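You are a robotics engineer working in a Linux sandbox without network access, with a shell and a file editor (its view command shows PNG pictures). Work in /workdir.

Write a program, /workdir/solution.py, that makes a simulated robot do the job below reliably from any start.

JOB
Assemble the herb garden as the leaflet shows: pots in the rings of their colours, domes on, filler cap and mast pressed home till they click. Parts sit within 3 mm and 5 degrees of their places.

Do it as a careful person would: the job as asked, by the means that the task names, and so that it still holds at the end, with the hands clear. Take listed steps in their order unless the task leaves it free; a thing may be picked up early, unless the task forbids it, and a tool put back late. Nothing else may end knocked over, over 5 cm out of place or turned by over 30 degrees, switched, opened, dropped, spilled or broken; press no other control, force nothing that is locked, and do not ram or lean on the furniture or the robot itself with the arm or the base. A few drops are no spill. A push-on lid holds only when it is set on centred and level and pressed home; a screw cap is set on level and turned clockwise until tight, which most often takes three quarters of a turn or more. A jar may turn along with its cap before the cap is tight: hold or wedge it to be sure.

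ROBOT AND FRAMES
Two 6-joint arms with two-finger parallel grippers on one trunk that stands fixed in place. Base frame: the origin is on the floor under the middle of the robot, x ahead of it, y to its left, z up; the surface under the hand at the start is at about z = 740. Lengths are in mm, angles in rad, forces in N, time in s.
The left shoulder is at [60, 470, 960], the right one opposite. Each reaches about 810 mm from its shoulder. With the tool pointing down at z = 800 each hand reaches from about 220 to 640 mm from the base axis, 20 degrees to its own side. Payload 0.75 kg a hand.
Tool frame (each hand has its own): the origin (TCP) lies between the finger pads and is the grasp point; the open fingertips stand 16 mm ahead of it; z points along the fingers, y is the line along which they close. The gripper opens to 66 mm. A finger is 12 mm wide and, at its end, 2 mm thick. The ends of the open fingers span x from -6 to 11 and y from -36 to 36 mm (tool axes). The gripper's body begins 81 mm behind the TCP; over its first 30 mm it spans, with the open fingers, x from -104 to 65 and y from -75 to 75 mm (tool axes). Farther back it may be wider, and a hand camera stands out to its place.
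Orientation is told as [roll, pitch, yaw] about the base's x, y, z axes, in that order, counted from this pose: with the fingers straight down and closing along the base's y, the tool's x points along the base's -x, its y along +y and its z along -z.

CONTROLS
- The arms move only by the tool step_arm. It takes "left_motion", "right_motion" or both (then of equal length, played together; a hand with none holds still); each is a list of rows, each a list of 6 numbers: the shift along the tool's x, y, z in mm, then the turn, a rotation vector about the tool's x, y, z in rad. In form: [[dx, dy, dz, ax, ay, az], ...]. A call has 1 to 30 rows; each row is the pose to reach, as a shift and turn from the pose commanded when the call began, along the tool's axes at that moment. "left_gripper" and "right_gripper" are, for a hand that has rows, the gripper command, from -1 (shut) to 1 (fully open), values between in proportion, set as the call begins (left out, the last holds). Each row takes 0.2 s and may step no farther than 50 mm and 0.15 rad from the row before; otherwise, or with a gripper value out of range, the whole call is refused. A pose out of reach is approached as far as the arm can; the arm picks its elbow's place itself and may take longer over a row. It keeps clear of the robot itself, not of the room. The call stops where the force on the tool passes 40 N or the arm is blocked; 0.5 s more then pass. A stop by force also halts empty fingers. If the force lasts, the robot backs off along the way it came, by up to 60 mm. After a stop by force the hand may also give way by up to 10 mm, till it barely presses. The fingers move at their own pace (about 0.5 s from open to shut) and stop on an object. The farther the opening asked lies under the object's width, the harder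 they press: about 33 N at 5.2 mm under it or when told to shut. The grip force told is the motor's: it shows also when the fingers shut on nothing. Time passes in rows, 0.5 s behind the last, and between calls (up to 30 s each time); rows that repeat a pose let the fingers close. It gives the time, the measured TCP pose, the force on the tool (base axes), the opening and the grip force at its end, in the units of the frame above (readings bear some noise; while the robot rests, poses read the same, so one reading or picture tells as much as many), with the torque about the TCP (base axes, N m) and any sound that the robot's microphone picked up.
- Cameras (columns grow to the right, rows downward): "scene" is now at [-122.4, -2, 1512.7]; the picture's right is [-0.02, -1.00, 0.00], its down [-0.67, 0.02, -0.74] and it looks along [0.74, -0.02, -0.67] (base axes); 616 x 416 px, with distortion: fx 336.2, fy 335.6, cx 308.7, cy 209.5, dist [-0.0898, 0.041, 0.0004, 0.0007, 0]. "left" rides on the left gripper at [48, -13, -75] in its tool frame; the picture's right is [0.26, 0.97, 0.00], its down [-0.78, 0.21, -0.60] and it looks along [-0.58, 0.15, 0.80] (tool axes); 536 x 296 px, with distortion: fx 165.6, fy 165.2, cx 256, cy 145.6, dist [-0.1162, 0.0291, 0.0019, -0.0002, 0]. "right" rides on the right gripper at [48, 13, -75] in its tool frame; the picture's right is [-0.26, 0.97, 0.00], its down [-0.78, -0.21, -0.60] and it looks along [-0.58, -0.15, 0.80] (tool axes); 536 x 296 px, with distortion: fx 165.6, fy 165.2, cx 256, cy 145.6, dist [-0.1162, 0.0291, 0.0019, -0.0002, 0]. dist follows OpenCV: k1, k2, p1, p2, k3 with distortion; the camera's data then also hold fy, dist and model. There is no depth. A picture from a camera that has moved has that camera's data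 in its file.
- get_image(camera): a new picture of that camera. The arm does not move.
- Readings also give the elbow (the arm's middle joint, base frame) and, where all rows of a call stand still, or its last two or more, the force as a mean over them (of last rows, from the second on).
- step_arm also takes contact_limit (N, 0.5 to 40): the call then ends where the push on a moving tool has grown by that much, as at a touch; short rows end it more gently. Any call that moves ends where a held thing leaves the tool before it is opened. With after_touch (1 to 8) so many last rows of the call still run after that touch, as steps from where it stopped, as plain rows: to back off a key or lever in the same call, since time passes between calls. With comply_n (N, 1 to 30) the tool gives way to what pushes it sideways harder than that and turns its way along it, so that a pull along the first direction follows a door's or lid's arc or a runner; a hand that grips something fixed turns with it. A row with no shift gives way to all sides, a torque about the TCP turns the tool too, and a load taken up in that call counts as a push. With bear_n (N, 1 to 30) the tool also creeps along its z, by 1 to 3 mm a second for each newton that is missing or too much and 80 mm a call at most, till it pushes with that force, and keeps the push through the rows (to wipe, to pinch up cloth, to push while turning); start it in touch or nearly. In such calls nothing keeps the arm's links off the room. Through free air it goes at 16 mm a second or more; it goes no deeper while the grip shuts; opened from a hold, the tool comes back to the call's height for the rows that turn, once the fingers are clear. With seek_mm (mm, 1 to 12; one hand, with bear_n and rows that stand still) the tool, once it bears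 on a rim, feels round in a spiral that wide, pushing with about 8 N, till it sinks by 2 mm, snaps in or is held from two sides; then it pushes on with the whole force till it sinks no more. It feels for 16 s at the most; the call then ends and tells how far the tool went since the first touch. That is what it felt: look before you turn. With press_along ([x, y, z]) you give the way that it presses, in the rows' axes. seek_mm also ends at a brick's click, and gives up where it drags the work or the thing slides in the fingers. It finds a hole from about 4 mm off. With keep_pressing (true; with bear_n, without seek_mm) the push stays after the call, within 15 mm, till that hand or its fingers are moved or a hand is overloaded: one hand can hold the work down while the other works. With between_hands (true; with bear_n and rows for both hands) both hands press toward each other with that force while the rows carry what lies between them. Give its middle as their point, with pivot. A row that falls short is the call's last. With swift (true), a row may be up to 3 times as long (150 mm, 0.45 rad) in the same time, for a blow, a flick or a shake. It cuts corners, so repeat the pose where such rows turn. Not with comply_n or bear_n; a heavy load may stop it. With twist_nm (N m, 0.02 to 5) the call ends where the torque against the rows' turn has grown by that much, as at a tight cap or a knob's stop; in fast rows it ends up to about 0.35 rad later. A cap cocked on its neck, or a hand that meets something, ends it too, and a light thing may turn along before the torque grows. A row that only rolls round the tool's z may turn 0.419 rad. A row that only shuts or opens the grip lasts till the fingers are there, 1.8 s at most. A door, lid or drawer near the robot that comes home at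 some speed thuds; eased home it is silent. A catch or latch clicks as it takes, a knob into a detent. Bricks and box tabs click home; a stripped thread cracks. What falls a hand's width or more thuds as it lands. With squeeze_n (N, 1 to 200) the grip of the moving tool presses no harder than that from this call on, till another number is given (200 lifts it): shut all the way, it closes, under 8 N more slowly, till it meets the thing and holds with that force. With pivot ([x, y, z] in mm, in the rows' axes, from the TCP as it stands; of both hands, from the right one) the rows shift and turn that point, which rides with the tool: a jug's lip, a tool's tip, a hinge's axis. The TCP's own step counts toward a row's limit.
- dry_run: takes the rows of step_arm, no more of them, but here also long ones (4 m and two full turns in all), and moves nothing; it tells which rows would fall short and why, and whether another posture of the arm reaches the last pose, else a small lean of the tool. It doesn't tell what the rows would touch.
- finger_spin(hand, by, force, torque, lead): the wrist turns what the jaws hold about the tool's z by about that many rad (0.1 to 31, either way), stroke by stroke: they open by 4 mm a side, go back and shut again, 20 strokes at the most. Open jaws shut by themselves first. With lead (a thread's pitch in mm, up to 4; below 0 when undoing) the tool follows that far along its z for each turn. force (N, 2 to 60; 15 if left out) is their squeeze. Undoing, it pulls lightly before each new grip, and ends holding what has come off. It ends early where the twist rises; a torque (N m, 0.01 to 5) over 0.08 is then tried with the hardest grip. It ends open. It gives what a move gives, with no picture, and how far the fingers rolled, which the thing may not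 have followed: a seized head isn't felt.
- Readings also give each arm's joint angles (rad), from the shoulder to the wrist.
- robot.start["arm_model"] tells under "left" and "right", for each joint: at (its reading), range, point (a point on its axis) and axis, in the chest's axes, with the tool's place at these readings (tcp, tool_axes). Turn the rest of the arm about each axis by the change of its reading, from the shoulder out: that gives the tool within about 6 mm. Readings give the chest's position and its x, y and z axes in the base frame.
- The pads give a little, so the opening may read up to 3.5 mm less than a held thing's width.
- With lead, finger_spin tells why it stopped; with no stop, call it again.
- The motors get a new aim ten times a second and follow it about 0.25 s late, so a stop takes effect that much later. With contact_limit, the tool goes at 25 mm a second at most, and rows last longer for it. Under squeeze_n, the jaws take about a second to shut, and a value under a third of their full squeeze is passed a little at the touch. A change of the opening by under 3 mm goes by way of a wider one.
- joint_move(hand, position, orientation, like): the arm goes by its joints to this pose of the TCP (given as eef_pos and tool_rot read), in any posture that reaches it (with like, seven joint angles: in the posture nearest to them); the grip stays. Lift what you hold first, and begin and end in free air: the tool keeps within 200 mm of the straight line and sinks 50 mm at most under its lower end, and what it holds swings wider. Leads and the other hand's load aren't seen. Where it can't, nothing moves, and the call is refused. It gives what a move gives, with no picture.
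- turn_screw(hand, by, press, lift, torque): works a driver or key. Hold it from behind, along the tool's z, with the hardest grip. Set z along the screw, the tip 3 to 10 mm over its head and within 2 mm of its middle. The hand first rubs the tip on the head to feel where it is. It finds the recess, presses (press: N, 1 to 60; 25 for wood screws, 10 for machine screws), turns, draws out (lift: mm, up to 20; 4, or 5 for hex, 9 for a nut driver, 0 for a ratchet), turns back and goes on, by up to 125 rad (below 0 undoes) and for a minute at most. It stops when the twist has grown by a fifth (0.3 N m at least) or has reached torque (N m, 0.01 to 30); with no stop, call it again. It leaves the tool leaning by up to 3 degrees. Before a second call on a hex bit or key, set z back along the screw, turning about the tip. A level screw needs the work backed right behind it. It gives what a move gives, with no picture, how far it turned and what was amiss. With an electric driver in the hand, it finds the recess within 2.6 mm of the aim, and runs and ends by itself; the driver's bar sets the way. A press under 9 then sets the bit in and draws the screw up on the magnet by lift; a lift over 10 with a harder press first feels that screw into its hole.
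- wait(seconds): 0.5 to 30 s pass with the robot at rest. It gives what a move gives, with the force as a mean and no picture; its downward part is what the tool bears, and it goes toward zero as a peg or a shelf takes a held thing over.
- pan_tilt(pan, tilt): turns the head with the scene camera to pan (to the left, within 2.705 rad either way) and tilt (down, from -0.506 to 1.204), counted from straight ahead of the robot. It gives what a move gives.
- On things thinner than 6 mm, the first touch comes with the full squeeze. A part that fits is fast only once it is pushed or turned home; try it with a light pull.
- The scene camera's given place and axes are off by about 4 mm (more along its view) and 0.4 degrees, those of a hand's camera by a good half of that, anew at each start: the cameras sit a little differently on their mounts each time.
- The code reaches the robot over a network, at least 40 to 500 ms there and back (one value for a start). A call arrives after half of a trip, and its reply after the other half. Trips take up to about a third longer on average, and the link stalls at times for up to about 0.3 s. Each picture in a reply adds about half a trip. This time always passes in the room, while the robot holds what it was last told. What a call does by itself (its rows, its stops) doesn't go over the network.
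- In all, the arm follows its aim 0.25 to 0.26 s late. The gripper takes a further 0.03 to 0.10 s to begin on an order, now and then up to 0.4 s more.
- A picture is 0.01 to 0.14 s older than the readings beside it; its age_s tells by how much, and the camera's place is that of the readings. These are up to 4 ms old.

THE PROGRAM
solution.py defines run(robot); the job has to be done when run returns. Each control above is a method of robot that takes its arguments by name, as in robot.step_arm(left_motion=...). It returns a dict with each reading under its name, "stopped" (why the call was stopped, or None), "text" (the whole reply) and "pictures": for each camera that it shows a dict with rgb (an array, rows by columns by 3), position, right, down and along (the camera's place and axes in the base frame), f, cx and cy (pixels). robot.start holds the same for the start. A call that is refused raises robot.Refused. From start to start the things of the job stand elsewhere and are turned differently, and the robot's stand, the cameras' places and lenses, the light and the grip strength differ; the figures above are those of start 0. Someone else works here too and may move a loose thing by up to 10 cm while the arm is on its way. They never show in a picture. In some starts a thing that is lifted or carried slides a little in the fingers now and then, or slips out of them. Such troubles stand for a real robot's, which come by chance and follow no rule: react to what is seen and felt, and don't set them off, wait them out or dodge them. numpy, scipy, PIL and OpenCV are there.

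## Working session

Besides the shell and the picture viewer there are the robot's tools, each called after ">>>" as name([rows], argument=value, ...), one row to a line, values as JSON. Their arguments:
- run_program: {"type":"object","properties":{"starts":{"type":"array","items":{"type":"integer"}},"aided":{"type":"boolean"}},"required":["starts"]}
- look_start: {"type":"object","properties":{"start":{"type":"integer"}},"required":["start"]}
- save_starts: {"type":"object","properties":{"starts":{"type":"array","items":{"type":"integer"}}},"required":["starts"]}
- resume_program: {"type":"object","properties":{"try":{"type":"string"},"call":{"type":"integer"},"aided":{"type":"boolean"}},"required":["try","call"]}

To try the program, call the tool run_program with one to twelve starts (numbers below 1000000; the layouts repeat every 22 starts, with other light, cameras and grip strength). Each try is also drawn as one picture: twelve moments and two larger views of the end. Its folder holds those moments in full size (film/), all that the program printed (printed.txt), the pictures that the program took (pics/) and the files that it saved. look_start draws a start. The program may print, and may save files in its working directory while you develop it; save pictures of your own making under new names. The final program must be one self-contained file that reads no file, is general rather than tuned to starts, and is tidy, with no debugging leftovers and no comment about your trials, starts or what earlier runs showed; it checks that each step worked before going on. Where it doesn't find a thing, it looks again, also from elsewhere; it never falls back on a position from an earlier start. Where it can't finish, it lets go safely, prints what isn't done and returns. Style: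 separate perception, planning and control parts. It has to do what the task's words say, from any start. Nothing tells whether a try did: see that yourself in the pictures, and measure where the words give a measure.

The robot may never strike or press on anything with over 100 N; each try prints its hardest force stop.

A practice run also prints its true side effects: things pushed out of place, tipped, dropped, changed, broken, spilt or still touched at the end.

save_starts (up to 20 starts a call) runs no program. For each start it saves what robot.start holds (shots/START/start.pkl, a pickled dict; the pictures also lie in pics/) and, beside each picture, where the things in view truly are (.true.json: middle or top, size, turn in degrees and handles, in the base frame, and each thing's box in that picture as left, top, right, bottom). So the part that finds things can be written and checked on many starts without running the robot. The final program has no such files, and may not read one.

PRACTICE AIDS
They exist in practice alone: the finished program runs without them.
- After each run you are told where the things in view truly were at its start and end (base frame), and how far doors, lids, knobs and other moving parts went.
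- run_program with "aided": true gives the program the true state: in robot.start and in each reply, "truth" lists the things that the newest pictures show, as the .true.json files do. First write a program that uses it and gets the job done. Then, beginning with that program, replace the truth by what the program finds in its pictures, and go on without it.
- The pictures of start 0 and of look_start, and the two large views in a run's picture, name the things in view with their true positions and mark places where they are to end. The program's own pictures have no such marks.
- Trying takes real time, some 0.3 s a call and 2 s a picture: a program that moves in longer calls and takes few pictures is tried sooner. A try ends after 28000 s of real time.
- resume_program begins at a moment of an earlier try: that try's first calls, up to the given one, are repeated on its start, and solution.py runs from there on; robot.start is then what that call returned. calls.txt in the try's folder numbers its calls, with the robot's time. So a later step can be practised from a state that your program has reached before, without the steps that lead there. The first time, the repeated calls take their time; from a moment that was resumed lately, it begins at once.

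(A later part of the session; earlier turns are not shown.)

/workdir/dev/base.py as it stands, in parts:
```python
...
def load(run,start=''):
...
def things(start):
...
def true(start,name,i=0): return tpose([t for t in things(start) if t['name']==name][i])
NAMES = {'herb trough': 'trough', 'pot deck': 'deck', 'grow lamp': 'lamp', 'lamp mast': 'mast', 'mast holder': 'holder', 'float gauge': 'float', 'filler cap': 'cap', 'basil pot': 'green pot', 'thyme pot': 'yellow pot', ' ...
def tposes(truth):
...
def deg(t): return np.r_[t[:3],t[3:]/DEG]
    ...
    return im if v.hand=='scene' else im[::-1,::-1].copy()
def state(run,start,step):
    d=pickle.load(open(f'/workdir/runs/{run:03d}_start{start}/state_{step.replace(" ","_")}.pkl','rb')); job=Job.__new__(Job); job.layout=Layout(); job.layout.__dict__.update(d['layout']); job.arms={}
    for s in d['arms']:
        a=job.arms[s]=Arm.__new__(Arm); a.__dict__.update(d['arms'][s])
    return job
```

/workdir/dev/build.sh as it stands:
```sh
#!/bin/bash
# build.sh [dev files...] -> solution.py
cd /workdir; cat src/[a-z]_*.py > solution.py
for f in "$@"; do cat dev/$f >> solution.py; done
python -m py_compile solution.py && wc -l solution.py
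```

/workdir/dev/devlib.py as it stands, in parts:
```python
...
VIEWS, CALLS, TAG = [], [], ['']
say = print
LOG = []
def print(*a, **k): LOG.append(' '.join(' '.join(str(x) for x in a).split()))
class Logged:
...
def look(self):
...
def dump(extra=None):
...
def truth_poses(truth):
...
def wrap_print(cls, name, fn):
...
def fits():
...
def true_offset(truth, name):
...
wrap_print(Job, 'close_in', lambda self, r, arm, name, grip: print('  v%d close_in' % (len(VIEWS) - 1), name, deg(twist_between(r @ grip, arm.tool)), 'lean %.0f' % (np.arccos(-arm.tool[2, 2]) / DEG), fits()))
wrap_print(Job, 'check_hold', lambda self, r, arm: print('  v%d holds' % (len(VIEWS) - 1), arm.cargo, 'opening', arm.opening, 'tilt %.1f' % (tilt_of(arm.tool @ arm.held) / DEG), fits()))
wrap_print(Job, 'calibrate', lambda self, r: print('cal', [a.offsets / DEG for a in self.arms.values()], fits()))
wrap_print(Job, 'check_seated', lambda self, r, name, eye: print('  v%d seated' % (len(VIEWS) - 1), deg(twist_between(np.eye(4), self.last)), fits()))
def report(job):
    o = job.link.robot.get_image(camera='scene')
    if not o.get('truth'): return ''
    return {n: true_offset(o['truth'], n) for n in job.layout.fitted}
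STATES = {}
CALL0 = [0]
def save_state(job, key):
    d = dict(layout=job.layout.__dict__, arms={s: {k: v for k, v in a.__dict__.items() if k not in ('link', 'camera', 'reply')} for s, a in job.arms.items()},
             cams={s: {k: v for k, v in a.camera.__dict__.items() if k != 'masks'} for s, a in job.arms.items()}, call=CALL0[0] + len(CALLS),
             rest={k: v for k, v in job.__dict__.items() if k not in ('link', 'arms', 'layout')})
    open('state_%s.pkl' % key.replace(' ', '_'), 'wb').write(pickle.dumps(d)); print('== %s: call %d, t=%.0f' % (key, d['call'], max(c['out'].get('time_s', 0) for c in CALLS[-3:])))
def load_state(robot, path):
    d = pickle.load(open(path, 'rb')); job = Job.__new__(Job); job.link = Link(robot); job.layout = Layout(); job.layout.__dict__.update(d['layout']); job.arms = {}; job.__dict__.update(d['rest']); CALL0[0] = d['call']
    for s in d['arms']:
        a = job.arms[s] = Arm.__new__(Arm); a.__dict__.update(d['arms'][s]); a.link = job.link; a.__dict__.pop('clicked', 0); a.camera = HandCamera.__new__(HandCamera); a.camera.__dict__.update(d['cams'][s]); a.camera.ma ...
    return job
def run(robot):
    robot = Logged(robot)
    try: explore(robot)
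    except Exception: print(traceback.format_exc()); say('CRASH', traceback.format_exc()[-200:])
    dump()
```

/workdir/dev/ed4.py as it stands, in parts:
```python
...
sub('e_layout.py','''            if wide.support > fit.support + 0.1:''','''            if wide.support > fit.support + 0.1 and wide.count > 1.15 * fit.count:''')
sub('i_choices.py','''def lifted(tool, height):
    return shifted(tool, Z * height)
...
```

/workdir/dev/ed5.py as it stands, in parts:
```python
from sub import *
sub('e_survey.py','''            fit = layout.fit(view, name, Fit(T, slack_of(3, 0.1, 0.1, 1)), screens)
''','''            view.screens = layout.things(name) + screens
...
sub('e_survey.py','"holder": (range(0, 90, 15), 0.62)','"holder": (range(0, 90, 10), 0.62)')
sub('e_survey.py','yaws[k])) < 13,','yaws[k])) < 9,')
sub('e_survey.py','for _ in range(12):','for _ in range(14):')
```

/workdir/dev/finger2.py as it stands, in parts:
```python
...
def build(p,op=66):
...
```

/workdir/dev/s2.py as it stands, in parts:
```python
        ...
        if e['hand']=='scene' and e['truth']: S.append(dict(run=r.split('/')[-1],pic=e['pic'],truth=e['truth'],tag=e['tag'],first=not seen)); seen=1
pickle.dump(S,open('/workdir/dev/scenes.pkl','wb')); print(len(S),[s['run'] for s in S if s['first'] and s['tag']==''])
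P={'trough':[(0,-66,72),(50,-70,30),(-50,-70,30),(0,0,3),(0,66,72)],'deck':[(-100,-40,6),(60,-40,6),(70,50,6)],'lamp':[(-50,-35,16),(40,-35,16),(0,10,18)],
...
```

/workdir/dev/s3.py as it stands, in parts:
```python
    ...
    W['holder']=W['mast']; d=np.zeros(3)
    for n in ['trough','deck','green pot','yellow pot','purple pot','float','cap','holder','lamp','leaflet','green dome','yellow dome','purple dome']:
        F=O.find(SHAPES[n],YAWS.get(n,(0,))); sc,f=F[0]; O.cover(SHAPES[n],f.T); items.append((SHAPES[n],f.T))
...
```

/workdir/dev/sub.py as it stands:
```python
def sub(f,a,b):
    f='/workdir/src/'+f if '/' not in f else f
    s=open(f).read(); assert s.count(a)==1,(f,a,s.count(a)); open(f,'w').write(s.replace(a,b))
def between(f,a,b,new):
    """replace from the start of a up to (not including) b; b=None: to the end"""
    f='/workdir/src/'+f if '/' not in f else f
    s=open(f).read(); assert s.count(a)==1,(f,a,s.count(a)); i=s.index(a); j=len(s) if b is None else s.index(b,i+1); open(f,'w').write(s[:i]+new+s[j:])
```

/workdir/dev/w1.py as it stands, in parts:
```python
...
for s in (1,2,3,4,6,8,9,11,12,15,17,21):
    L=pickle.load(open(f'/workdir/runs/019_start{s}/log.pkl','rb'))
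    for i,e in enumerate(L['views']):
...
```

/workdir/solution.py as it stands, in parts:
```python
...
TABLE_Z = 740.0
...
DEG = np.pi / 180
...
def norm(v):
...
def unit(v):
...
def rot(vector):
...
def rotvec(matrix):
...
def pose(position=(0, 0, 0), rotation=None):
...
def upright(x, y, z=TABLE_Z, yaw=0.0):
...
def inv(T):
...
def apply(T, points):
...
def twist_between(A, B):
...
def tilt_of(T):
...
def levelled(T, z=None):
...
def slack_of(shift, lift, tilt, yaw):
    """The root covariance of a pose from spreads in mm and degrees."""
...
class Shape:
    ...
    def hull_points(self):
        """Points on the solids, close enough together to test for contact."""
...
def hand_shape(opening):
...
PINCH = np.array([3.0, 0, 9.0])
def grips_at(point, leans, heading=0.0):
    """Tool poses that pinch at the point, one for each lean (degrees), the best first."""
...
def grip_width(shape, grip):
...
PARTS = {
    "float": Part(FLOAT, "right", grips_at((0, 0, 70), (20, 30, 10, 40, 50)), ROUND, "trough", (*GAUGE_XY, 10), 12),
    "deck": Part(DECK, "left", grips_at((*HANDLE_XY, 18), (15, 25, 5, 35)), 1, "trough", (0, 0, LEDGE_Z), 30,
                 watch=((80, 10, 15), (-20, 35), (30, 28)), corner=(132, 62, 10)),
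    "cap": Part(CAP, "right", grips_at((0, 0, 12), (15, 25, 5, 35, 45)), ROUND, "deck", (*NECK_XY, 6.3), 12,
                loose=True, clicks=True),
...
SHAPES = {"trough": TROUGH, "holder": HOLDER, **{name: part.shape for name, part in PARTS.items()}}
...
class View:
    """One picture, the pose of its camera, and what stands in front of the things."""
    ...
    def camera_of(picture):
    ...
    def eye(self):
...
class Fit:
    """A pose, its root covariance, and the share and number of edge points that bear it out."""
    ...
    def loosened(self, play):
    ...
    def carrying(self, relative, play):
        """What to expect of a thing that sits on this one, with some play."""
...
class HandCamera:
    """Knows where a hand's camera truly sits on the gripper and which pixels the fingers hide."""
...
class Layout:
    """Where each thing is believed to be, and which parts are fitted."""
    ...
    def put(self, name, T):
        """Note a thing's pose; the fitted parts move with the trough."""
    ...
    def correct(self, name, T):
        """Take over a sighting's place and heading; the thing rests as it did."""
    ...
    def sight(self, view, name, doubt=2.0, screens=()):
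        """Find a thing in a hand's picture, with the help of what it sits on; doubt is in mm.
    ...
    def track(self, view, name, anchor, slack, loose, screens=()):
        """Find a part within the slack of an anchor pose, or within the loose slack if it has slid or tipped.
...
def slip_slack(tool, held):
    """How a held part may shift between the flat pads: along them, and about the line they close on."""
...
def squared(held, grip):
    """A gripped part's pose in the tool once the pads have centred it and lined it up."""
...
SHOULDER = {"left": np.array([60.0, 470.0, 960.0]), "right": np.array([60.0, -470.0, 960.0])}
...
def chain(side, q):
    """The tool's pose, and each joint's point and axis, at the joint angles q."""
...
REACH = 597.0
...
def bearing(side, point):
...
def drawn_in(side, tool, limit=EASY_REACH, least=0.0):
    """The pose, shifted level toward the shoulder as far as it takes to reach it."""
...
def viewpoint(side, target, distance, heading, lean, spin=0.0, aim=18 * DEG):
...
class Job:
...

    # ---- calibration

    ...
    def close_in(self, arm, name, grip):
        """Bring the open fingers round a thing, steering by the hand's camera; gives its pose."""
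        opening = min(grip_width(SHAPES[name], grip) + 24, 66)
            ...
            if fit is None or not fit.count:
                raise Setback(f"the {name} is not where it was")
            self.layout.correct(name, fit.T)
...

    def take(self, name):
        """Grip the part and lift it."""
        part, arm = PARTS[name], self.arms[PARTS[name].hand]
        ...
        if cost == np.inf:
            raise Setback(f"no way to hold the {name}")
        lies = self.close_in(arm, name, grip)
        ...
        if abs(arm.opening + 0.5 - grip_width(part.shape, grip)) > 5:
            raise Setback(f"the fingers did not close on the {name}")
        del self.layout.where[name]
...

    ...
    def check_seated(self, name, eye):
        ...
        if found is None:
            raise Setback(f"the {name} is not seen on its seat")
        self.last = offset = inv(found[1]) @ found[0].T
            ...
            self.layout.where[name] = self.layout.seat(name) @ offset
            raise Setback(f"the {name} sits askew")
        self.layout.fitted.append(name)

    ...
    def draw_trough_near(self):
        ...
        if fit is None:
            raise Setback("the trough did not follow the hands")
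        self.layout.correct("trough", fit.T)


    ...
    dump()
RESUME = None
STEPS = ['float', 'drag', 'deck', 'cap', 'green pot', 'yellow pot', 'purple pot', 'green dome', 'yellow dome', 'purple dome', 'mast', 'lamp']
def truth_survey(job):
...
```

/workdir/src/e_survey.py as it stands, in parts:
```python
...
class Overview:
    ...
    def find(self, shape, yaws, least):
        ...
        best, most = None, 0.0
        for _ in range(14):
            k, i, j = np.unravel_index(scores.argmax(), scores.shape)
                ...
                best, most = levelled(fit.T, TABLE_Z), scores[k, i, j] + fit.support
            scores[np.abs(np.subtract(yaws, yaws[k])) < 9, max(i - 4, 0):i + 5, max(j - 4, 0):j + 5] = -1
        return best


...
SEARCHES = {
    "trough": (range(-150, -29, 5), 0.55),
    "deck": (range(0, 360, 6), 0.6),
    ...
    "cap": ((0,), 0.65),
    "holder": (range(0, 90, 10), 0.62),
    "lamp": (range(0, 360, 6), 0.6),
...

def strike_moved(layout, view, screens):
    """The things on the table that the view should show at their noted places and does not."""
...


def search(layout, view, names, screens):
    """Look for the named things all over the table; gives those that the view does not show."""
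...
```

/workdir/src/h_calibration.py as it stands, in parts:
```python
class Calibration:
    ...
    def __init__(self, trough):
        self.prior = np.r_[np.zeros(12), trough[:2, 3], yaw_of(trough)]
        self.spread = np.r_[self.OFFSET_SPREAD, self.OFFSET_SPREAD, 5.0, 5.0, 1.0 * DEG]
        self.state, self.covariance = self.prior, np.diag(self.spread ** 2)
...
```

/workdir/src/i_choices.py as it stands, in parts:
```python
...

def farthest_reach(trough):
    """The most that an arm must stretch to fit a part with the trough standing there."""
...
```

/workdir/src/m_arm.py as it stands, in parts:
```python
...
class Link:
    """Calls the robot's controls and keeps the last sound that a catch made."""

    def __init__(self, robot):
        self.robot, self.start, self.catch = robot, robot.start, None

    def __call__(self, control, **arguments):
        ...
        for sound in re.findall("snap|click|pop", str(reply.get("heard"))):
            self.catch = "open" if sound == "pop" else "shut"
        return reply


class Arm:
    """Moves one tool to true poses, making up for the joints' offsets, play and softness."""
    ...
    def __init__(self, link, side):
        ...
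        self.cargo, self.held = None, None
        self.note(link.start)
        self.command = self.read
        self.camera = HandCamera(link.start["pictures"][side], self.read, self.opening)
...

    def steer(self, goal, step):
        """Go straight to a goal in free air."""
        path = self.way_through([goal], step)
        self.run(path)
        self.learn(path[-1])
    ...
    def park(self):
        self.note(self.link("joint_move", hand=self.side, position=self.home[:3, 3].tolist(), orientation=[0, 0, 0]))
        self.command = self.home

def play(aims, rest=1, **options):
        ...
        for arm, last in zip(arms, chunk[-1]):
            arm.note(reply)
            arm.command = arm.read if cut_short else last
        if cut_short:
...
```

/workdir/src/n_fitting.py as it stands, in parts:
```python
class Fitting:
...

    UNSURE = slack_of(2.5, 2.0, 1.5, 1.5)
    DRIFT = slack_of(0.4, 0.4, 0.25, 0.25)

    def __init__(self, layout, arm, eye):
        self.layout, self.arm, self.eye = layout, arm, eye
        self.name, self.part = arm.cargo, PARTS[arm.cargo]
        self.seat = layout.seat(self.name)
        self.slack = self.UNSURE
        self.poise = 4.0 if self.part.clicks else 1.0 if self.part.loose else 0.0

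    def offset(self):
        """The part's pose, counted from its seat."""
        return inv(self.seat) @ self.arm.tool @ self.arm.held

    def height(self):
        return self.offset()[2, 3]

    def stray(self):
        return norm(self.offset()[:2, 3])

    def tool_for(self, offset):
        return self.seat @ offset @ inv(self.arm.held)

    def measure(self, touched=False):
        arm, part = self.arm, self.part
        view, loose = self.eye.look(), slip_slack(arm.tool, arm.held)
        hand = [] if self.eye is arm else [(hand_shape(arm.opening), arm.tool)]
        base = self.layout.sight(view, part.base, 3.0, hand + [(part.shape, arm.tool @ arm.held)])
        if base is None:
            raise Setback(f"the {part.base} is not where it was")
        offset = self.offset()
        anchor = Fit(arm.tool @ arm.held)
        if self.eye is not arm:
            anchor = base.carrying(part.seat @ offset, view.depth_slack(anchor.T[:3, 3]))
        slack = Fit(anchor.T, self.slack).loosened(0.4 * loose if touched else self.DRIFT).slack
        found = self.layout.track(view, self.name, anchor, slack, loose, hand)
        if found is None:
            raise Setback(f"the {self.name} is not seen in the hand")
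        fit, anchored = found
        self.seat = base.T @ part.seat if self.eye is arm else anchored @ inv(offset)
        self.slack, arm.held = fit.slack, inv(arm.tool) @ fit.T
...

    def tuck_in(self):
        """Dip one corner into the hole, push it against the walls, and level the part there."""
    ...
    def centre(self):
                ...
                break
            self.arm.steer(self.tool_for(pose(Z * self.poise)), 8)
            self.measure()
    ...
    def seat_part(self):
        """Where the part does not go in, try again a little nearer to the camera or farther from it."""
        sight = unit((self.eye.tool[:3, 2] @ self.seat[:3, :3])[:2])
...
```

```bash
cd /workdir/dev; cat > ed6.py <<'EOF'
from sub import *
sub('e_survey.py','"holder": (range(0, 90, 10), 0.62)','"holder": (range(0, 90, 15), 0.6)')
sub('e_survey.py','yaws[k])) < 9,','yaws[k])) < 13,')
sub('e_survey.py','for _ in range(14):','for _ in range(12):')
sub('m_arm.py','''    """Calls the robot's controls and keeps the last sound that a catch made."""

    def __init__(self, robot):
        self.robot, self.start, self.catch = robot, robot.start, None
''','''    """Calls the robot's controls, hands the readings to the arms, and keeps the last sound that a catch made."""

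    def __init__(self, robot):
        self.robot, self.start = robot, robot.start
        self.arms, self.catch = [], None
''')
sub('m_arm.py','''            self.catch = "open" if sound == "pop" else "shut"
''','''            self.catch = "open" if sound == "pop" else "shut"
        for arm in self.arms:
            if arm.side + "_eef_pos" in reply:
                arm.note(reply)
''')
sub('m_arm.py','''        self.note(link.start)
''','''        link.arms.append(self)
        self.note(link.start)
''')
sub('m_arm.py','''            arm.note(reply)
            arm.command =''','''            arm.command =''')
sub('m_arm.py','''        self.note(self.link("joint_move", hand=self.side, position=self.home[:3, 3].tolist(), orientation=[0, 0, 0]))
''','''        self.link("joint_move", hand=self.side, position=self.home[:3, 3].tolist(), orientation=[0, 0, 0])
''')
sub('m_arm.py','''    def steer(self, goal, step):
        """Go straight to a goal in free air."""
        path = self.way_through([goal], step)
''','''    def steer(self, *goals, step):
        """Go straight through goals in free air."""
        path = self.way_through(list(goals), step)
''')
sub('h_calibration.py','5.0, 5.0, 1.0 * DEG]','9.0, 9.0, 1.0 * DEG]')
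EOF
python ed6.py
cat > ../src/m_body.py <<'EOF'


class Body:
    """Both arms and the head, with what they know of the table."""

    HEAD_POSES = ((0.0, 0.8), (-0.2, 0.7), (0.2, 0.9))

    def __init__(self, robot):
        self.link = Link(robot)
        self.arms = {side: Arm(self.link, side) for side in SHOULDER}
        self.layout = Layout()
        self.head, self.head_mount = None, np.eye(4)

    def other(self, arm):
        return self.arms["left" if arm.side == "right" else "right"]

    def hands(self, *without):
        """The hands and their loads as posed shapes."""
        arms = [arm for arm in self.arms.values() if arm not in without]
        return ([(hand_shape(arm.opening), arm.tool) for arm in arms]
                + [(SHAPES[arm.cargo], arm.tool @ arm.held) for arm in arms if arm.cargo])

    def room(self, arm, *without):
        other = self.other(arm)
        return Room(self.layout.things(*without) + self.hands(arm), arm_balls(other.side, other.q, other.opening))

    def travel(self, arm, goal, opening=None):
        cargo = apply(arm.held, SHAPES[arm.cargo].hull_points()) if arm.cargo else None
        path = goal is not None and route(arm.side, arm.q, goal, self.room(arm), max(arm.opening, opening or 0), cargo)
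        if not path:
            raise Setback(f"no clear way for the {arm.side} arm")
        arm.run(path, opening=opening)
        arm.learn(path[-1])

    def face(self, arm, target, distance, turn, lean):
        """Bring an empty hand's camera to a view of the target; turn and lean are in degrees."""
        self.travel(arm, best_viewpoint(arm.side, target, distance, turn * DEG, lean * DEG, self.room(arm)), 66)

    def go_home(self, arm):
        """Clear the scene camera's view; a held part stays upright."""
        if arm.cargo:
            turn = rot(-Z * bearing(arm.side, arm.tool[:3, 3]))
            self.travel(arm, pose(arm.home[:3, 3] + (90, 0, -40), turn @ arm.tool[:3, :3]))
        elif norm((arm.tool - arm.home)[:3, 3]) > 40:
            self.travel(arm, arm.home, opening=66)

    def scene(self, head=HEAD_POSES[0]):
        if head != self.head:
            self.link("pan_tilt", pan=head[0], tilt=head[1])
            self.head = head
        picture = self.link("get_image", camera="scene")["pictures"]["scene"]
        return View(picture, View.camera_of(picture) @ self.head_mount)

    # ---- finding the things

    def other_views(self, by_hand):
        """Pictures of the table from more and more places, each with the hands that it may show."""
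        for head in self.HEAD_POSES[1:2 if by_hand else 3]:
            yield self.scene(head), self.hands()
        for side, sign in (("right", -1), ("left", 1)) if by_hand else ():
            arm = self.arms[side]
            for x, y, turn in ((600, 330, 0), (420, 300, -25 * sign), (520, 60, 0)) if arm.cargo is None else ():
                try:
                    self.face(arm, np.array([x, sign * y, TABLE_Z]), 330, turn, 20)
                except Setback:
                    continue
                yield arm.look(), self.hands(arm)
            self.go_home(arm)

    def survey(self, by_hand=True):
        """Check that the things on the table are where they were, and look for those that are not."""
        layout, view = self.layout, self.scene()
        held = [arm.cargo for arm in self.arms.values()]
        lost = strike_moved(layout, view, self.hands())
        lost += [name for name in SHAPES if name not in [*layout.where, *held]]
        for name in set(lost) - {"trough"}:
            layout.where.pop(name, None)
        views = itertools.chain([(view, self.hands())], self.other_views(by_hand))
        while lost and (seen := next(views, None)):
            lost = search(layout, *seen, lost)
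        for arm in self.arms.values():
            if arm.cargo is None:
                self.go_home(arm)
        if "trough" in lost:
            raise Setback("the trough is not found")

    def calibrate(self):
        """Find the joints' offsets and the head camera's error from views of the trough."""
        first = self.layout.where["trough"]
        calibration, middle = Calibration(first), apply(first, (0, 0, 50))
        for arm in self.arms.values():
            for turn, lean, spin in ((0, 25, 0), (-25, 35, -35), (25, 35, 35), (10, 15, -40), (-10, 15, 40)):
                heading = bearing(arm.side, middle) + turn * DEG
                self.travel(arm, viewpoint(arm.side, middle, 240, heading, lean * DEG, spin * DEG))
                view = arm.look()
                fit = self.layout.fit(view, "trough", calibration.expected(arm.side, arm.read_q))
                if fit.support > 0.62:
                    calibration.add(arm.side, arm.read_q, view.tool, fit)
                    for each in self.arms.values():
                        each.offsets = calibration.offsets(each.side)
            self.go_home(arm)
        view = self.scene()
        again = self.layout.fit(view, "trough", Fit(first, slack_of(3, 0.1, 0.1, 1)))
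        if again.support < 0.5 or norm((again.T - first)[:3, 3]) > 4:
            raise Setback("the trough has been moved")
        if any(sum(seen[0] == side for seen in calibration.sightings) < 3 for side in self.arms):
            raise Setback("the hands' cameras do not make out the trough")
        correction = calibration.trough() @ inv(levelled(again.T, TABLE_Z))
        self.head_mount = self.head_mount @ inv(view.camera) @ correction @ view.camera
        self.layout.where = {name: correction @ T for name, T in self.layout.where.items()}

    # ---- a held part

    def check_hold(self, arm):
        """Find the held part again; gives how it has moved in the tool frame."""
        view, loose = arm.look(), slip_slack(arm.tool, arm.held)
        sliding = Fit(view.tool, loose).loosened(np.r_[0, 0, 10, 0, 0, 0][:, None]).slack
        found = self.layout.track(view, arm.cargo, Fit(arm.tool @ arm.held), 0.4 * loose, sliding)
        before, arm.held = arm.held, arm.held if found is None else inv(arm.tool) @ found[0].T
        return arm.held @ inv(before)
EOF
cat > ed7.py <<'EOF'
from sub import *
sub('e_survey.py','def search(layout, view, names, screens):','def search(layout, view, screens, names):')
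between('n_fitting.py','    UNSURE =','    def tuck_in(','''    UNSURE = slack_of(2.5, 2.0, 1.5, 1.5)
    DRIFT = slack_of(0.3, 0.6, 0.25, 0.25)

    def __init__(self, body, arm):
        self.body, self.layout, self.arm = body, body.layout, arm
        self.name, self.part = arm.cargo, PARTS[arm.cargo]
        self.eye = body.other(arm) if self.part.watch else arm
        self.posts = itertools.cycle(self.part.watch[1:] if self.part.watch else ())
        self.seat, self.held, self.slack = self.layout.seat(self.name), arm.held, self.UNSURE
        self.poise = 4.0 if self.part.clicks else 1.0 if self.part.loose else 0.0

    def offset(self):
        """The part's pose, counted from its seat."""
        return inv(self.seat) @ self.arm.tool @ self.held

    def height(self):
        return self.offset()[2, 3]

    def stray(self, aim=(0, 0)):
        return norm(self.offset()[:2, 3] - aim)

    def tool_for(self, offset):
        return self.seat @ offset @ inv(self.held)

    def measure(self, touched=False):
        arm, part, watched = self.arm, self.part, self.eye is not self.arm
        if watched and touched:
            self.follow_slip()
        view, loose = self.eye.look(), slip_slack(arm.tool, self.held)
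        hand = [(hand_shape(arm.opening), arm.tool)] if watched else []
        base = self.layout.sight(view, part.base, 3.0, hand + [(part.shape, arm.tool @ self.held)])
        if base is None:
            raise Setback(f"the {part.base} is not where it was")
        offset = self.offset()
        anchor = Fit(arm.tool @ self.held)
        if watched:
            anchor = base.carrying(part.seat @ offset, view.sight_slack(anchor.T[:3, 3]))
        slack = Fit(anchor.T, self.slack).loosened(0.4 * loose if touched else self.DRIFT).slack
        found = self.layout.track(view, self.name, anchor, slack, loose, hand)
        if found is None:
            raise Setback(f"the {self.name} is not seen in the hand")
        fit, anchored = found
        self.slack, self.held = fit.slack, inv(arm.tool) @ fit.T
        if watched:
            self.seat = anchored @ inv(offset)
        else:
            self.seat, arm.held = base.T @ part.seat, self.held

    def measure_anew(self):
        """Measure from the watching hand's next viewpoint."""
        self.body.face(self.eye, apply(self.layout.seat(self.name), self.part.watch[0]), 200, *next(self.posts))
        self.measure()

    def follow_slip(self):
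        """Let the holding hand's own camera tell whether the part has slid."""
        slip = self.body.check_hold(self.arm)
        if norm(apply(slip, PINCH) - PINCH) + 50 * norm(rotvec(slip[:3, :3])) > 4:
            self.held, self.slack = slip @ self.held, self.UNSURE

    def take_bearings(self):
        if self.part.watch:
            self.measure_anew()
            self.measure_anew()
            self.follow_slip()
        else:
            self.measure()

    def line_up(self, aim):
        """Come down in steps until the part hangs straight over the aim (x and y from its seat)."""
        for step, clear in enumerate((10, 4, 4, 4, 4, 4, 4, 4, 4, 4)):
            goal = self.tool_for(pose((*aim, self.part.entry + clear)))
            self.arm.steer(*([] if self.part.loose else [lifted(goal, 5)]), goal, step=8)
            self.measure()
            allowed = (1.4 if self.part.loose else 0.8) + 0.1 * step
            if self.height() < self.part.entry + 8 and self.stray(aim) < allowed:
                if self.part.watch and not self.part.corner:
                    self.measure_anew()
                if self.stray(aim) < allowed + 0.2:
                    return
        if self.stray(aim) > 3:
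            raise Setback(f"the {self.name} does not line up with its seat")

''')
sub('n_fitting.py','self.arm.steer(self.tool_for(pose(Z * self.poise)), 8)','self.arm.steer(self.tool_for(pose(Z * self.poise)), step=8)')
between('n_fitting.py','        """Where the part does not go in',None,'''        """Where the part does not go in, try again, also a little to each side."""
        self.take_bearings()
        for aim in ((0, 0), (0, 0), (0, 0), (1.2, 0), (0, 1.2), (-1.2, 0), (0, -1.2)):
            self.line_up(aim)
            if self.insert(aim):
                self.centre()
                return self.press_home() if self.part.clicks else None
            self.arm.glide(lifted(self.arm.tool, max(self.part.entry + 7 - self.height(), 4)), step=5)
        raise Setback(f"the {self.name} does not go in")
''')
sub('i_choices.py','''def farthest_reach(''','''def free_place(part, held, room):
    """The tool's pose that sets a held part down on a clear spot of the table, or None."""
    outline = part.shape.hull_points()
    spots = [SHOULDER[part.hand][:2] + reach * np.array([np.cos(angle), np.sin(angle)])
             for reach in (430, 360, 500, 570) for angle in np.arange(-0.7, 0.8, 0.1)]
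    places = [upright(*spot, TABLE_Z, bearing(part.hand, spot) - np.pi / 2) for spot in spots if abs(spot[1]) < 480]
    for room_wanted in (45, 25, 10):
        for place in places:
            if clearance(room.things, apply(place, outline)).min() > room_wanted:
                cost, turn = best_turn(part, place, held, room)
                if cost < np.inf:
                    return place @ turn @ inv(held)
    return None


def farthest_reach(''')
EOF
python ed7.py
cat > ../src/p_job.py <<'EOF'


class Job:
    """The steps of the assembly, each tried anew after a setback."""

    ATTEMPTS = 5

    def __init__(self, robot):
        self.body = Body(robot)
        self.link, self.arms, self.layout = self.body.link, self.body.arms, self.body.layout

    # ---- taking a part

    def close_in(self, arm, name, grip):
        """Bring the open fingers round a thing, steering by the hand's camera; gives its pose."""
        opening = min(grip_width(SHAPES[name], grip) + 24, 66)
        self.body.travel(arm, backed(self.layout.where[name] @ grip, 70), opening=opening)
        doubt = 7.0
        for distance in (22, 0, 0, 0, 0):
            fit = self.layout.sight(arm.look(), name, doubt)
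            if fit is None or not fit.count:
                raise Setback(f"the {name} is not where it was")
            self.layout.correct(name, fit.T)
            goal, doubt = backed(fit.T @ grip, distance), 1.5
            if arm.miss(goal) < 2.2:
                break
            arm.steer(goal, step=15)
        return fit.T

    def read_holder(self, arm):
        """The mast's own faces do not show how it is turned; its holder does."""
        self.body.face(arm, apply(self.layout.where["holder"], 20 * Z), 220, 0, 25)
        fit = self.layout.sight(arm.look(), "holder", 15)
        if fit is None:
            raise Setback("the mast's holder is not where it was")
        self.layout.correct("holder", fit.T)
        self.layout.put("mast", lifted(self.layout.where["holder"], 8))

    def take(self, name):
        """Grip the part and lift it."""
        part, arm, where = PARTS[name], self.arms[PARTS[name].hand], self.layout.where
        if name not in where:
            raise Setback(f"the {name} is not found")
        if name == "mast" and "holder" in where and norm((where[name] - where["holder"])[:2, 3]) < 20:
            self.read_holder(arm)
        cost, grip = best_grip(part, where[name], self.layout.seat(name), self.body.room(arm, name))
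        if cost == np.inf:
            raise Setback(f"no way to hold the {name}")
        lies = self.close_in(arm, name, grip)
        held = squared(inv(arm.tool) @ lies, grip)
        arm.grip(0)
        if abs(arm.opening + 0.5 - grip_width(part.shape, grip)) > 5:
            raise Setback(f"the fingers did not close on the {name}")
        del where[name]
        arm.cargo, arm.held = name, held
        arm.glide(lifted(arm.tool, 45), step=10)
        self.body.check_hold(arm)
        sunk = lies[2, 3] + 45 - (arm.tool @ arm.held)[2, 3]
        if sunk > 8:
            arm.glide(lifted(arm.tool, sunk), step=10)

    # ---- fitting a part

    def carry_over(self, arm):
        """Bring the held part above its seat; a big one stops higher up first, in case it has slid."""
        part, seat = PARTS[arm.cargo], self.layout.seat(arm.cargo)
        arm.held = arm.held @ inv(best_turn(part, seat, arm.held, self.body.room(arm))[1])
        above = lifted(seat, part.entry + HOVER)
        if part.watch:
            self.body.travel(arm, drawn_in(arm.side, lifted(above, 25) @ inv(arm.held), REACH - 10))
            self.body.check_hold(arm)
        self.body.travel(arm, above @ inv(arm.held))

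    def let_go(self, arm):
        self.layout.where[arm.cargo] = arm.tool @ arm.held
        arm.cargo = None
        arm.grip(arm.opening + 12)
        arm.glide(backed(arm.tool, 45), step=12)

    def seen_offset(self, name, eye):
        """How a part that should be on its seat lies there, or None where it is not seen."""
        part, view, hand = PARTS[name], eye.look(), self.body.hands(eye)
        base = self.layout.sight(view, part.base, 3.0, hand)
        found = base and self.layout.track(view, name, base.carrying(part.seat, 0.2 * self.layout.PLAY),
                                           slack_of(1.5, 1.5, 1.5, 1.5), slack_of(4, 4, 6, 4), hand)
        return found and inv(found[1]) @ found[0].T

    def check_seated(self, name, eye):
        """Note the part as fitted if one of three views shows it in its place."""
        seat = self.layout.where[name] = self.layout.seat(name)
        for turn in (None, -25, 25):
            if turn:
                self.body.face(eye, apply(seat, 20 * Z), 190, turn, 30)
            offset = self.seen_offset(name, eye)
            if offset is not None and norm(offset[:3, 3]) < 3.5 and tilt_of(offset) < 4 * DEG:
                return self.layout.fitted.append(name)
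        if offset is None:
            del self.layout.where[name]
            raise Setback(f"the {name} is not seen on its seat")
        self.layout.where[name] = seat @ offset
        raise Setback(f"the {name} sits askew")

    def fit_part(self, name):
        part, arm = PARTS[name], self.arms[PARTS[name].hand]
        if arm.cargo is None:
            self.take(name)
        self.carry_over(arm)
        fitting, self.link.catch = Fitting(self.body, arm), None
        fitting.seat_part()
        self.let_go(arm)
        if part.clicks and self.link.catch == "shut":
            self.layout.where[name] = self.layout.seat(name)
            self.layout.fitted.append(name)
        else:
            self.check_seated(name, fitting.eye)

    # ---- the trough

    def draw_trough_near(self):
        """Draw the trough to where both arms reach all of it."""
        start = self.layout.where["trough"]
        goal = best_trough_place(start, self.layout.things("trough", *self.layout.fitted))
        if goal is start:
            return
        grips = {}
        for arm, sign in zip(self.arms.values(), (-1, 1)):
            room = self.body.room(arm, "trough")
            options = [grip for y in (-25, -40, -10) for grip in grips_at((133.5 * sign, y, 61), (15, 25, 35, 45), np.pi / 2)]
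            grips[arm] = easiest(options, lambda g: sum(taking_effort(arm.side, T @ g, room, 34) for T in (start, goal)))[1]
            self.close_in(arm, "trough", grips[arm])
        for arm in grips:
            arm.grip(0)
        start = self.layout.where["trough"]
        way = straight(start, goal, 8)
        pull = 8 * unit((goal - start)[:3, 3])
        holds = {arm: inv(start) @ arm.tool for arm in grips}
        paths = {arm: follow(arm.side, arm.q, [T @ hold for T in way], 0.0) for arm, hold in holds.items()}
        if None in paths.values():
            raise Setback("the arms cannot draw the trough that way")
        play({arm: arm.rows(path, pull) for arm, path in paths.items()})
        play({arm: arm.rows([arm.q], 0 * pull) for arm in grips})
        ends = [arm.tool @ inv(hold) for arm, hold in holds.items()]
        self.layout.put("trough", levelled(sum(ends) / 2, TABLE_Z))
        for arm in grips:
            arm.grip(30)
        for arm in grips:
            arm.glide(backed(arm.tool, 70), step=15)
        fit = self.layout.sight(arm.look(), "trough", 5)
        if fit is None:
            raise Setback("the trough did not follow the hands")
        self.layout.correct("trough", fit.T)

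    # ---- setbacks

    def put_down(self, arm):
        """Stand the held part on a clear spot of the table."""
        self.body.check_hold(arm)
        name, tool = arm.cargo, free_place(PARTS[arm.cargo], arm.held, self.body.room(arm))
        self.body.travel(arm, None if tool is None else lifted(tool, 25))
        arm.glide(lifted(tool, -2), step=4)
        self.let_go(arm)
        self.layout.put(name, levelled(self.layout.where[name], TABLE_Z))

    def back_off(self, arm):
        """Take a hand out of touch, with what it still holds."""
        if arm.cargo and arm.opening < grip_width(SHAPES[arm.cargo], inv(arm.held)) / 2:
            arm.cargo = None
        if norm((arm.tool - arm.home)[:3, 3]) < 40:
            return
        if arm.cargo:
            self.body.check_hold(arm)
            arm.glide(drawn_in(arm.side, lifted(arm.tool, PARTS[arm.cargo].entry + 10), REACH), step=8)
        else:
            arm.grip(arm.opening + 12)
            arm.glide(drawn_in(arm.side, backed(arm.tool, 45), REACH), step=12)

    def recover(self, regrip):
        """Take both hands out of the way after a setback; with regrip, empty them too."""
        moves = [lambda arm: self.link("wait", seconds=0.5), self.back_off]
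        moves += [lambda arm: arm.cargo and self.put_down(arm)] if regrip else []
        for move, arm in itertools.product(moves + [self.body.go_home], self.arms.values()):
            try:
                move(arm)
            except Setback as setback:
                print(f"While backing off: {setback}")

    def attempt(self, title, step):
        """Try a step until it works; tells whether it did."""
        for attempt in range(1, self.ATTEMPTS + 1):
            try:
                self.body.survey(by_hand=title != "calibration")
                step()
                for arm in self.arms.values():
                    self.body.go_home(arm)
                return True
            except Setback as setback:
                print(f"{title}, attempt {attempt}: {setback}")
                self.recover(regrip=attempt in (3, self.ATTEMPTS))
                if title in self.layout.fitted:
                    return True
        return False

    def steps(self):
        steps = [(name, lambda name=name: self.fit_part(name)) for name in PARTS]
        steps.insert(1, ("drawing the trough near", self.draw_trough_near))
        return [("calibration", self.body.calibrate)] + steps

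    def assemble(self):
        for arm in self.arms.values():
            arm.park()
        if all(self.attempt(*step) for step in self.steps()):
            print("The herb garden is assembled.")
        else:
            print("Not done:", ", ".join(name for name in PARTS if name not in self.layout.fitted))
EOF
cat > ../src/z_run.py <<'EOF'


def run(robot):
    Job(robot).assemble()
EOF
python - <<'EOF'
import sys; sys.path.insert(0,'/workdir/dev')
from sub import *
f='/workdir/dev/devlib.py'
between(f,"wrap_print(Job, 'check_hold'","def report(","""wrap_print(Body, 'check_hold', lambda self, r, arm: print('  v%d holds' % (len(VIEWS) - 1), arm.cargo, 'opening', arm.opening, 'tilt %.1f' % (tilt_of(arm.tool @ arm.held) / DEG), 'slip', apply(r, PINCH) - PINCH, '%.1f' % (norm(rotvec(r[:3, :3])) / DEG), fits()))
wrap_print(Body, 'calibrate', lambda self, r: print('cal', [a.offsets / DEG for a in self.arms.values()], fits()[-250:], errors(self)))
wrap_print(Job, 'seen_offset', lambda self, r, name, eye: print('  v%d seated' % (len(VIEWS) - 1), None if r is None else deg(twist_between(np.eye(4), r)), fits()))
def errors(body):
    t = body.link.robot.last_image.get('truth')
    if not t: return ''
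    W = truth_poses(t); out = []
    for n, T in body.layout.where.items():
        if n in W and n not in body.layout.fitted:
            R = min((W[m] for m in W if 'dome' in m), key=lambda R: norm(T - R)) if 'dome' in n else W[n]
            out.append('%s %.0f' % (n, norm((T - R)[:2, 3])))
    return ', '.join(out)
_search = search
def search(layout, view, screens, names):
    r = _search(layout, view, screens, names); fits(); print('  v%d search' % (len(VIEWS) - 1), names if len(names) < 10 else 'all', 'missing', r); return r
""")
between(f,"def report(",None,"""def report(job):
    t = job.link.robot.get_image(camera='scene').get('truth')
    return {n: true_offset(t, n) for n in job.layout.fitted} if t else {}
CALL0 = [0]
def save_state(job, key):
    d = dict(layout=job.layout.__dict__, arms={s: {k: v for k, v in a.__dict__.items() if k not in ('link', 'camera', 'reply')} for s, a in job.arms.items()},
             cams={s: {k: v for k, v in a.camera.__dict__.items() if k != 'masks'} for s, a in job.arms.items()}, call=CALL0[0] + len(CALLS),
             body={k: v for k, v in job.body.__dict__.items() if k not in ('link', 'arms', 'layout')})
    open('state_%s.pkl' % key.replace(' ', '_'), 'wb').write(pickle.dumps(d)); print('== %s: call %d, t=%.0f' % (key, d['call'], max([0] + [c['out'].get('time_s', 0) for c in CALLS[-6:]])))
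def load_state(robot, path):
    d = pickle.load(open(path, 'rb')); job = Job.__new__(Job); body = job.body = Body.__new__(Body); body.head = Body.HEAD_POSES[0]; body.head_mount = np.eye(4); body.__dict__.update(d.get('body', {}))
    job.link = body.link = Link(robot); job.layout = body.layout = Layout(); job.layout.__dict__.update(d['layout']); job.arms = body.arms = {}; CALL0[0] = d['call']
    for s in d['arms']:
        a = job.arms[s] = Arm.__new__(Arm); a.__dict__.update(d['arms'][s]); a.link = job.link; job.link.arms.append(a); a.camera = HandCamera.__new__(HandCamera); a.camera.__dict__.update(d['cams'][s]); a.camera.masks = {}; a.reply = {}
    return job
JOB = [None]; COUNT = {}
_attempt, _survey, _recover = Job.attempt, Body.survey, Job.recover
def attempt(self, title, step):
    JOB[0] = self; TAG[0] = title.split(' the')[0]; return _attempt(self, title, step)
def survey(self, **k):
    n = COUNT[TAG[0]] = COUNT.get(TAG[0], -1) + 1; save_state(JOB[0], TAG[0] + str(n or '')); _survey(self, **k); fits()
def recover(self, regrip):
    say(LOG[-1][:150]); print('SETBACK', fits()); _recover(self, regrip)
Job.attempt, Body.survey, Job.recover = attempt, survey, recover
def run(robot):
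    robot = Logged(robot); t0 = time.time()
    try:
        if RESUME:
            job = load_state(robot, '/workdir/runs/%s/state_%s.pkl' % (RESUME[0], RESUME[1].replace(' ', '_'))); steps = job.steps()
            steps = steps[[RESUME[1].startswith(t.split(' the')[0]) for t, _ in steps].index(True):][:RESUME[2] if len(RESUME) > 2 else 99]
            say('done' if all(job.attempt(*s) for s in steps) else 'FAILED')
        else:
            job = Job(robot); job.assemble(); say(LOG[-1])
        print(report(job))
    except Exception: print(traceback.format_exc()); say('CRASH', traceback.format_exc()[-200:])
    print('real %.0f s' % (time.time() - t0)); dump()
""")
open('/workdir/dev/cfg.py','w').write('RESUME = None\n')
f='/workdir/dev/base.py'
between(f,'def state(',None,'''def state(run,start,step):
    d=pickle.load(open(f'/workdir/runs/{run:03d}_start{start}/state_{step.replace(" ","_")}.pkl','rb')); job=Job.__new__(Job); b=job.body=Body.__new__(Body); job.layout=b.layout=Layout(); job.layout.__dict__.update(d['layout']); job.arms=b.arms={}; b.__dict__.update(d.get('body',{}))
    for s in d['arms']:
        a=job.arms[s]=Arm.__new__(Arm); a.__dict__.update(d['arms'][s])
    return job
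''')
EOF
cat > res.sh <<'EOF'
#!/bin/bash
# res.sh [RUNDIR step [nsteps]] : builds the dev solution, with resume if given
cd /workdir/dev
if [ -n "$1" ]; then echo "RESUME = ('$1', '$2', ${3:-99})" > cfg.py; grep "== $2:" ../runs/$1/log.txt; else echo "RESUME = None" > cfg.py; fi
./build.sh devlib.py cfg.py
EOF
chmod +x res.sh; ./res.sh; python -m pyflakes ../solution.py 2>/dev/null | head; grep -n "reply" ../src/*.py | head -30
```

```text
2131 solution.py
../src/m_arm.py:20:            reply = getattr(self.robot, control)(**arguments)
../src/m_arm.py:23:        for sound in re.findall("snap|click|pop", str(reply.get("heard"))):
../src/m_arm.py:26:            if arm.side + "_eef_pos" in reply:
../src/m_arm.py:27:                arm.note(reply)
../src/m_arm.py:28:        return reply
../src/m_arm.py:57:    def note(self, reply):
../src/m_arm.py:58:        side, self.reply = self.side, reply
../src/m_arm.py:59:        self.opening = reply[side + "_opening"]
../src/m_arm.py:60:        self.read_q = np.delete(reply[side + "_joint angles"], 2)
../src/m_arm.py:61:        turn = Rotation.from_euler("xyz", reply[side + "_tool_rot"]).as_matrix()
../src/m_arm.py:62:        self.note_pose(pose(reply[side + "_eef_pos"], turn @ FINGERS_DOWN))
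../src/m_arm.py:158:        reply = arms[0].link("step_arm", **options)
../src/m_arm.py:159:        cut_short = reply["stopped"] or "out of reach" in reply["text"]
../src/m_arm.py:163:            raise Setback(reply["stopped"] or "a pose was out of reach")
```

```bash
cd /workdir/dev; cat > ed8.py <<'EOF'
from sub import *
sub('m_body.py','''                heading = bearing(arm.side, middle) + turn * DEG
''','''                arm.offsets = calibration.offsets(arm.side)
                heading = bearing(arm.side, middle) + turn * DEG
''')
sub('m_body.py','''                    for each in self.arms.values():
                        each.offsets = calibration.offsets(each.side)
            self.go_home(arm)
''','''            self.go_home(arm)
        for side, arm in self.arms.items():
            arm.offsets = calibration.offsets(side)
''')
EOF
python ed8.py; cat > s7.py <<'EOF'
from base import *
import os
sup={}
_refine=refine
def refine(views,shape,*a,**k):
    f=_refine(views,shape,*a,**k); sup.setdefault([n for n in SHAPES if SHAPES[n] is shape][0],[]).append(f.support); return f
for s in (1,2,3,4,6,9,11,15,17,21):
    L=pickle.load(open(f'/workdir/runs/019_start{s}/log.pkl','rb')); sc={e['call']:e for e in L['views'] if e['hand']=='scene'}
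    e=[e for e in L['views'] if e['hand']=='scene'][0]; v=View(e['pic']); W=tposes(e['truth']); f=locate([v],TROUGH,Fit(W['trough'],slack_of(8,0.1,0.1,1))); C=W['trough']@inv(levelled(f.T,740))
    for step in ['drag','deck','cap','green pot','purple pot','green dome','purple dome','mast','lamp']:
        p=f'/workdir/runs/019_start{s}/state_{step.replace(" ","_")}.pkl'
        if not os.path.exists(p): continue
        job=state(19,s,step); e=sc[pickle.load(open(p,'rb'))['call']]; v=View(e['pic']); v.camera=C@v.camera
        m=strike_moved(job.layout,v,job.body.hands())
        if m: print(s,step,m)
    Lay=job.layout; old=Lay.where['trough']; print(s,search(Lay,v,job.body.hands(),['trough']),deg(twist_between(old,Lay.where['trough'])))
for n,a in sup.items(): print(n,np.percentile(a,[0,10,50]))
EOF
python s7.py
```

```text
1 [] [4.83 1.75 0.   0.   0.   0.14]
2 [] [3.67 2.31 0.   0.   0.   0.08]
3 [] [3.85 0.6  0.   0.   0.   0.04]
4 [] [1.54 0.83 0.   0.   0.   0.46]
6 ['trough'] [0. 0. 0. 0. 0. 0.]
9 [] [ 4.35 -1.16  0.    0.    0.    0.66]
11 [] [4.92 3.47 0.   0.   0.   0.52]
15 [] [-2.57  1.47  0.    0.    0.    0.07]
17 [] [-2.24  5.79  0.    0.    0.    0.37]
21 [] [1.52 6.86 0.   0.   0.   1.04]
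```

```bash
cd /workdir/dev; cat > s8.py <<'EOF'
from base import *
_locate=locate
def locate(views,shape,*a,**k):
    f=_locate(views,shape,*a,**k); print('   %.2f'%f.support,f.T[:2,3],'%.0f'%(yaw_of(f.T)/DEG),end=''); return f
_sc=Overview.scores; mx=[]
def sc(self,*a):
    r=_sc(self,*a); mx.append(r.max()); return r
Overview.scores=sc
for s in (1,4,6,21):
    L=pickle.load(open(f'/workdir/runs/019_start{s}/log.pkl','rb')); sc={e['call']:e for e in L['views'] if e['hand']=='scene'}
    p=f'/workdir/runs/019_start{s}/state_lamp.pkl'
    job=state(19,s,'lamp'); e=sc[pickle.load(open(p,'rb'))['call']]; v=View(e['pic'])
    Lay=job.layout; old=Lay.where['trough']; print(s,old[:2,3],yaw_of(old)/DEG);  mx.clear(); print(search(Lay,v,job.body.hands(),['trough']),max(mx))
EOF
python s8.py
```

```text
1 [356.37  -1.01] -90.22179640514162
[] 0.85104316
4 [359.99 -21.48] -108.33668041636695
[] 0.82968646
6 [359.12 -21.05] -108.3652719967251
['trough'] 0.83231133
21 [358.93  -2.29] -90.43425477110026
[] 0.8692016
```

```bash
cd /workdir/dev; sed -i 's/^_sc=Overview/import base; base.locate=locate\n_sc=Overview/' s8.py; python s8.py | cut -c1-200; sed -i 's/^for s in (1,2,3,4,6,9/import base; base.refine=refine\nfor s in (1,2,3,4,6,9/; s/^    Lay=job.layout.*$//' s7.py; python s7.py
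```

```text
1 [356.37  -1.01] -90.22179640514162
   0.74 [351.7    7.45] -90   0.27 [820.74 -37.95] -88   0.21 [ 821.56 -174.82] -91   0.48 [351.59 -20.86] -90   0.73 [351.73   7.46] -90   0.26 [801.52 -38.38] -81   0.24 [822.28 -91.26] -90   0.42 [
4 [359.99 -21.48] -108.33668041636695
   0.56 [355.32 -18.61] -108   0.22 [761.82 -22.66] -90   0.55 [355.35 -18.64] -108   0.17 [761.53  16.92] -90   0.56 [355.39 -18.51] -108   0.21 [ 762.22 -168.31] -90   0.23 [742.78 -21.48] -83   0.5
6 [359.12 -21.05] -108.3652719967251
   0.53 [354.97 -16.42] -107   0.30 [823.69 113.83] -87   0.20 [828.5  -25.31] -89   0.27 [827.23   8.53] -89   0.25 [825.44  56.63] -88   0.54 [355.   -16.47] -107   0.19 [829.16 -28.85] -92   0.25 [
21 [358.93  -2.29] -90.43425477110026
   0.55 [364.14   9.03] -89   0.23 [ 873.1  -195.74] -90   0.30 [873.9 -47. ] -89   0.35 [364.6  -19.22] -89   0.28 [ 873.96 -148.5 ] -90   0.27 [ 873.42 -111.04] -90   0.34 [363.86  38.43] -89   0.27
trough [0.51 0.56 0.68]
deck [0.82 0.85 0.89]
green pot [0.61 0.65 0.78]
green dome [0.72 0.86 0.95]
yellow pot [0.68 0.7  0.74]
purple pot [0.74 0.8  0.84]
lamp [0.67 0.84 0.94]
cap [0.86 0.87 0.98]
mast [0.66 0.78 0.86]
holder [0.84 0.87 0.91]
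```

```bash
cd /workdir/dev; cat > ed9.py <<'EOF'
from sub import *
sub('e_survey.py','"trough": (range(-150, -29, 5), 0.55)','"trough": (range(-150, -29, 5), 0.42)')
between('e_survey.py','def strike_moved(','def search(','''def seems_moved(layout, view, screens, name):
    """Whether the view should show the thing at its noted place and does not."""
    T, view.screens = layout.where[name], layout.things(name) + screens
    fit = refine([view], SHAPES[name], T, Fit(T, slack_of(4, 0.1, 0.1, 2)), (3, 2, 1.5))
    shift = twist_between(T, fit.T)
    in_sight = len(Outline(view, SHAPES[name], T)) > 30
    return in_sight and (fit.support < 0.42 or norm(shift[:3]) + 100 * norm(shift[3:]) > 14)


''')
sub('m_body.py','''    def survey(self, by_hand=True):
        """Check that the things on the table are where they were, and look for those that are not."""
''','''    def survey(self, suspects=(), by_hand=True):
        """Check that the things on the table are where they were; look for the others and for the suspects."""
''')
sub('m_body.py','''        lost = strike_moved(layout, view, self.hands())
''','''        standing = [name for name, T in layout.where.items() if T[2, 3] < TABLE_Z + 9 and name != "leaflet"]
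        lost = [name for name in standing if name in suspects or seems_moved(layout, view, self.hands(), name)]
''')
sub('p_job.py','''                self.body.survey(by_hand=title != "calibration")
''','''                self.body.survey(("trough", "holder", title) if attempt > 1 else (), title != "calibration")
''')
sub('/workdir/dev/devlib.py','''def survey(self, **k):''','''def survey(self, *a, **k):''')
sub('/workdir/dev/devlib.py','''_survey(self, **k)''','''_survey(self, *a, **k)''')
EOF
python ed9.py; ./res.sh
```

```text
2128 solution.py
```

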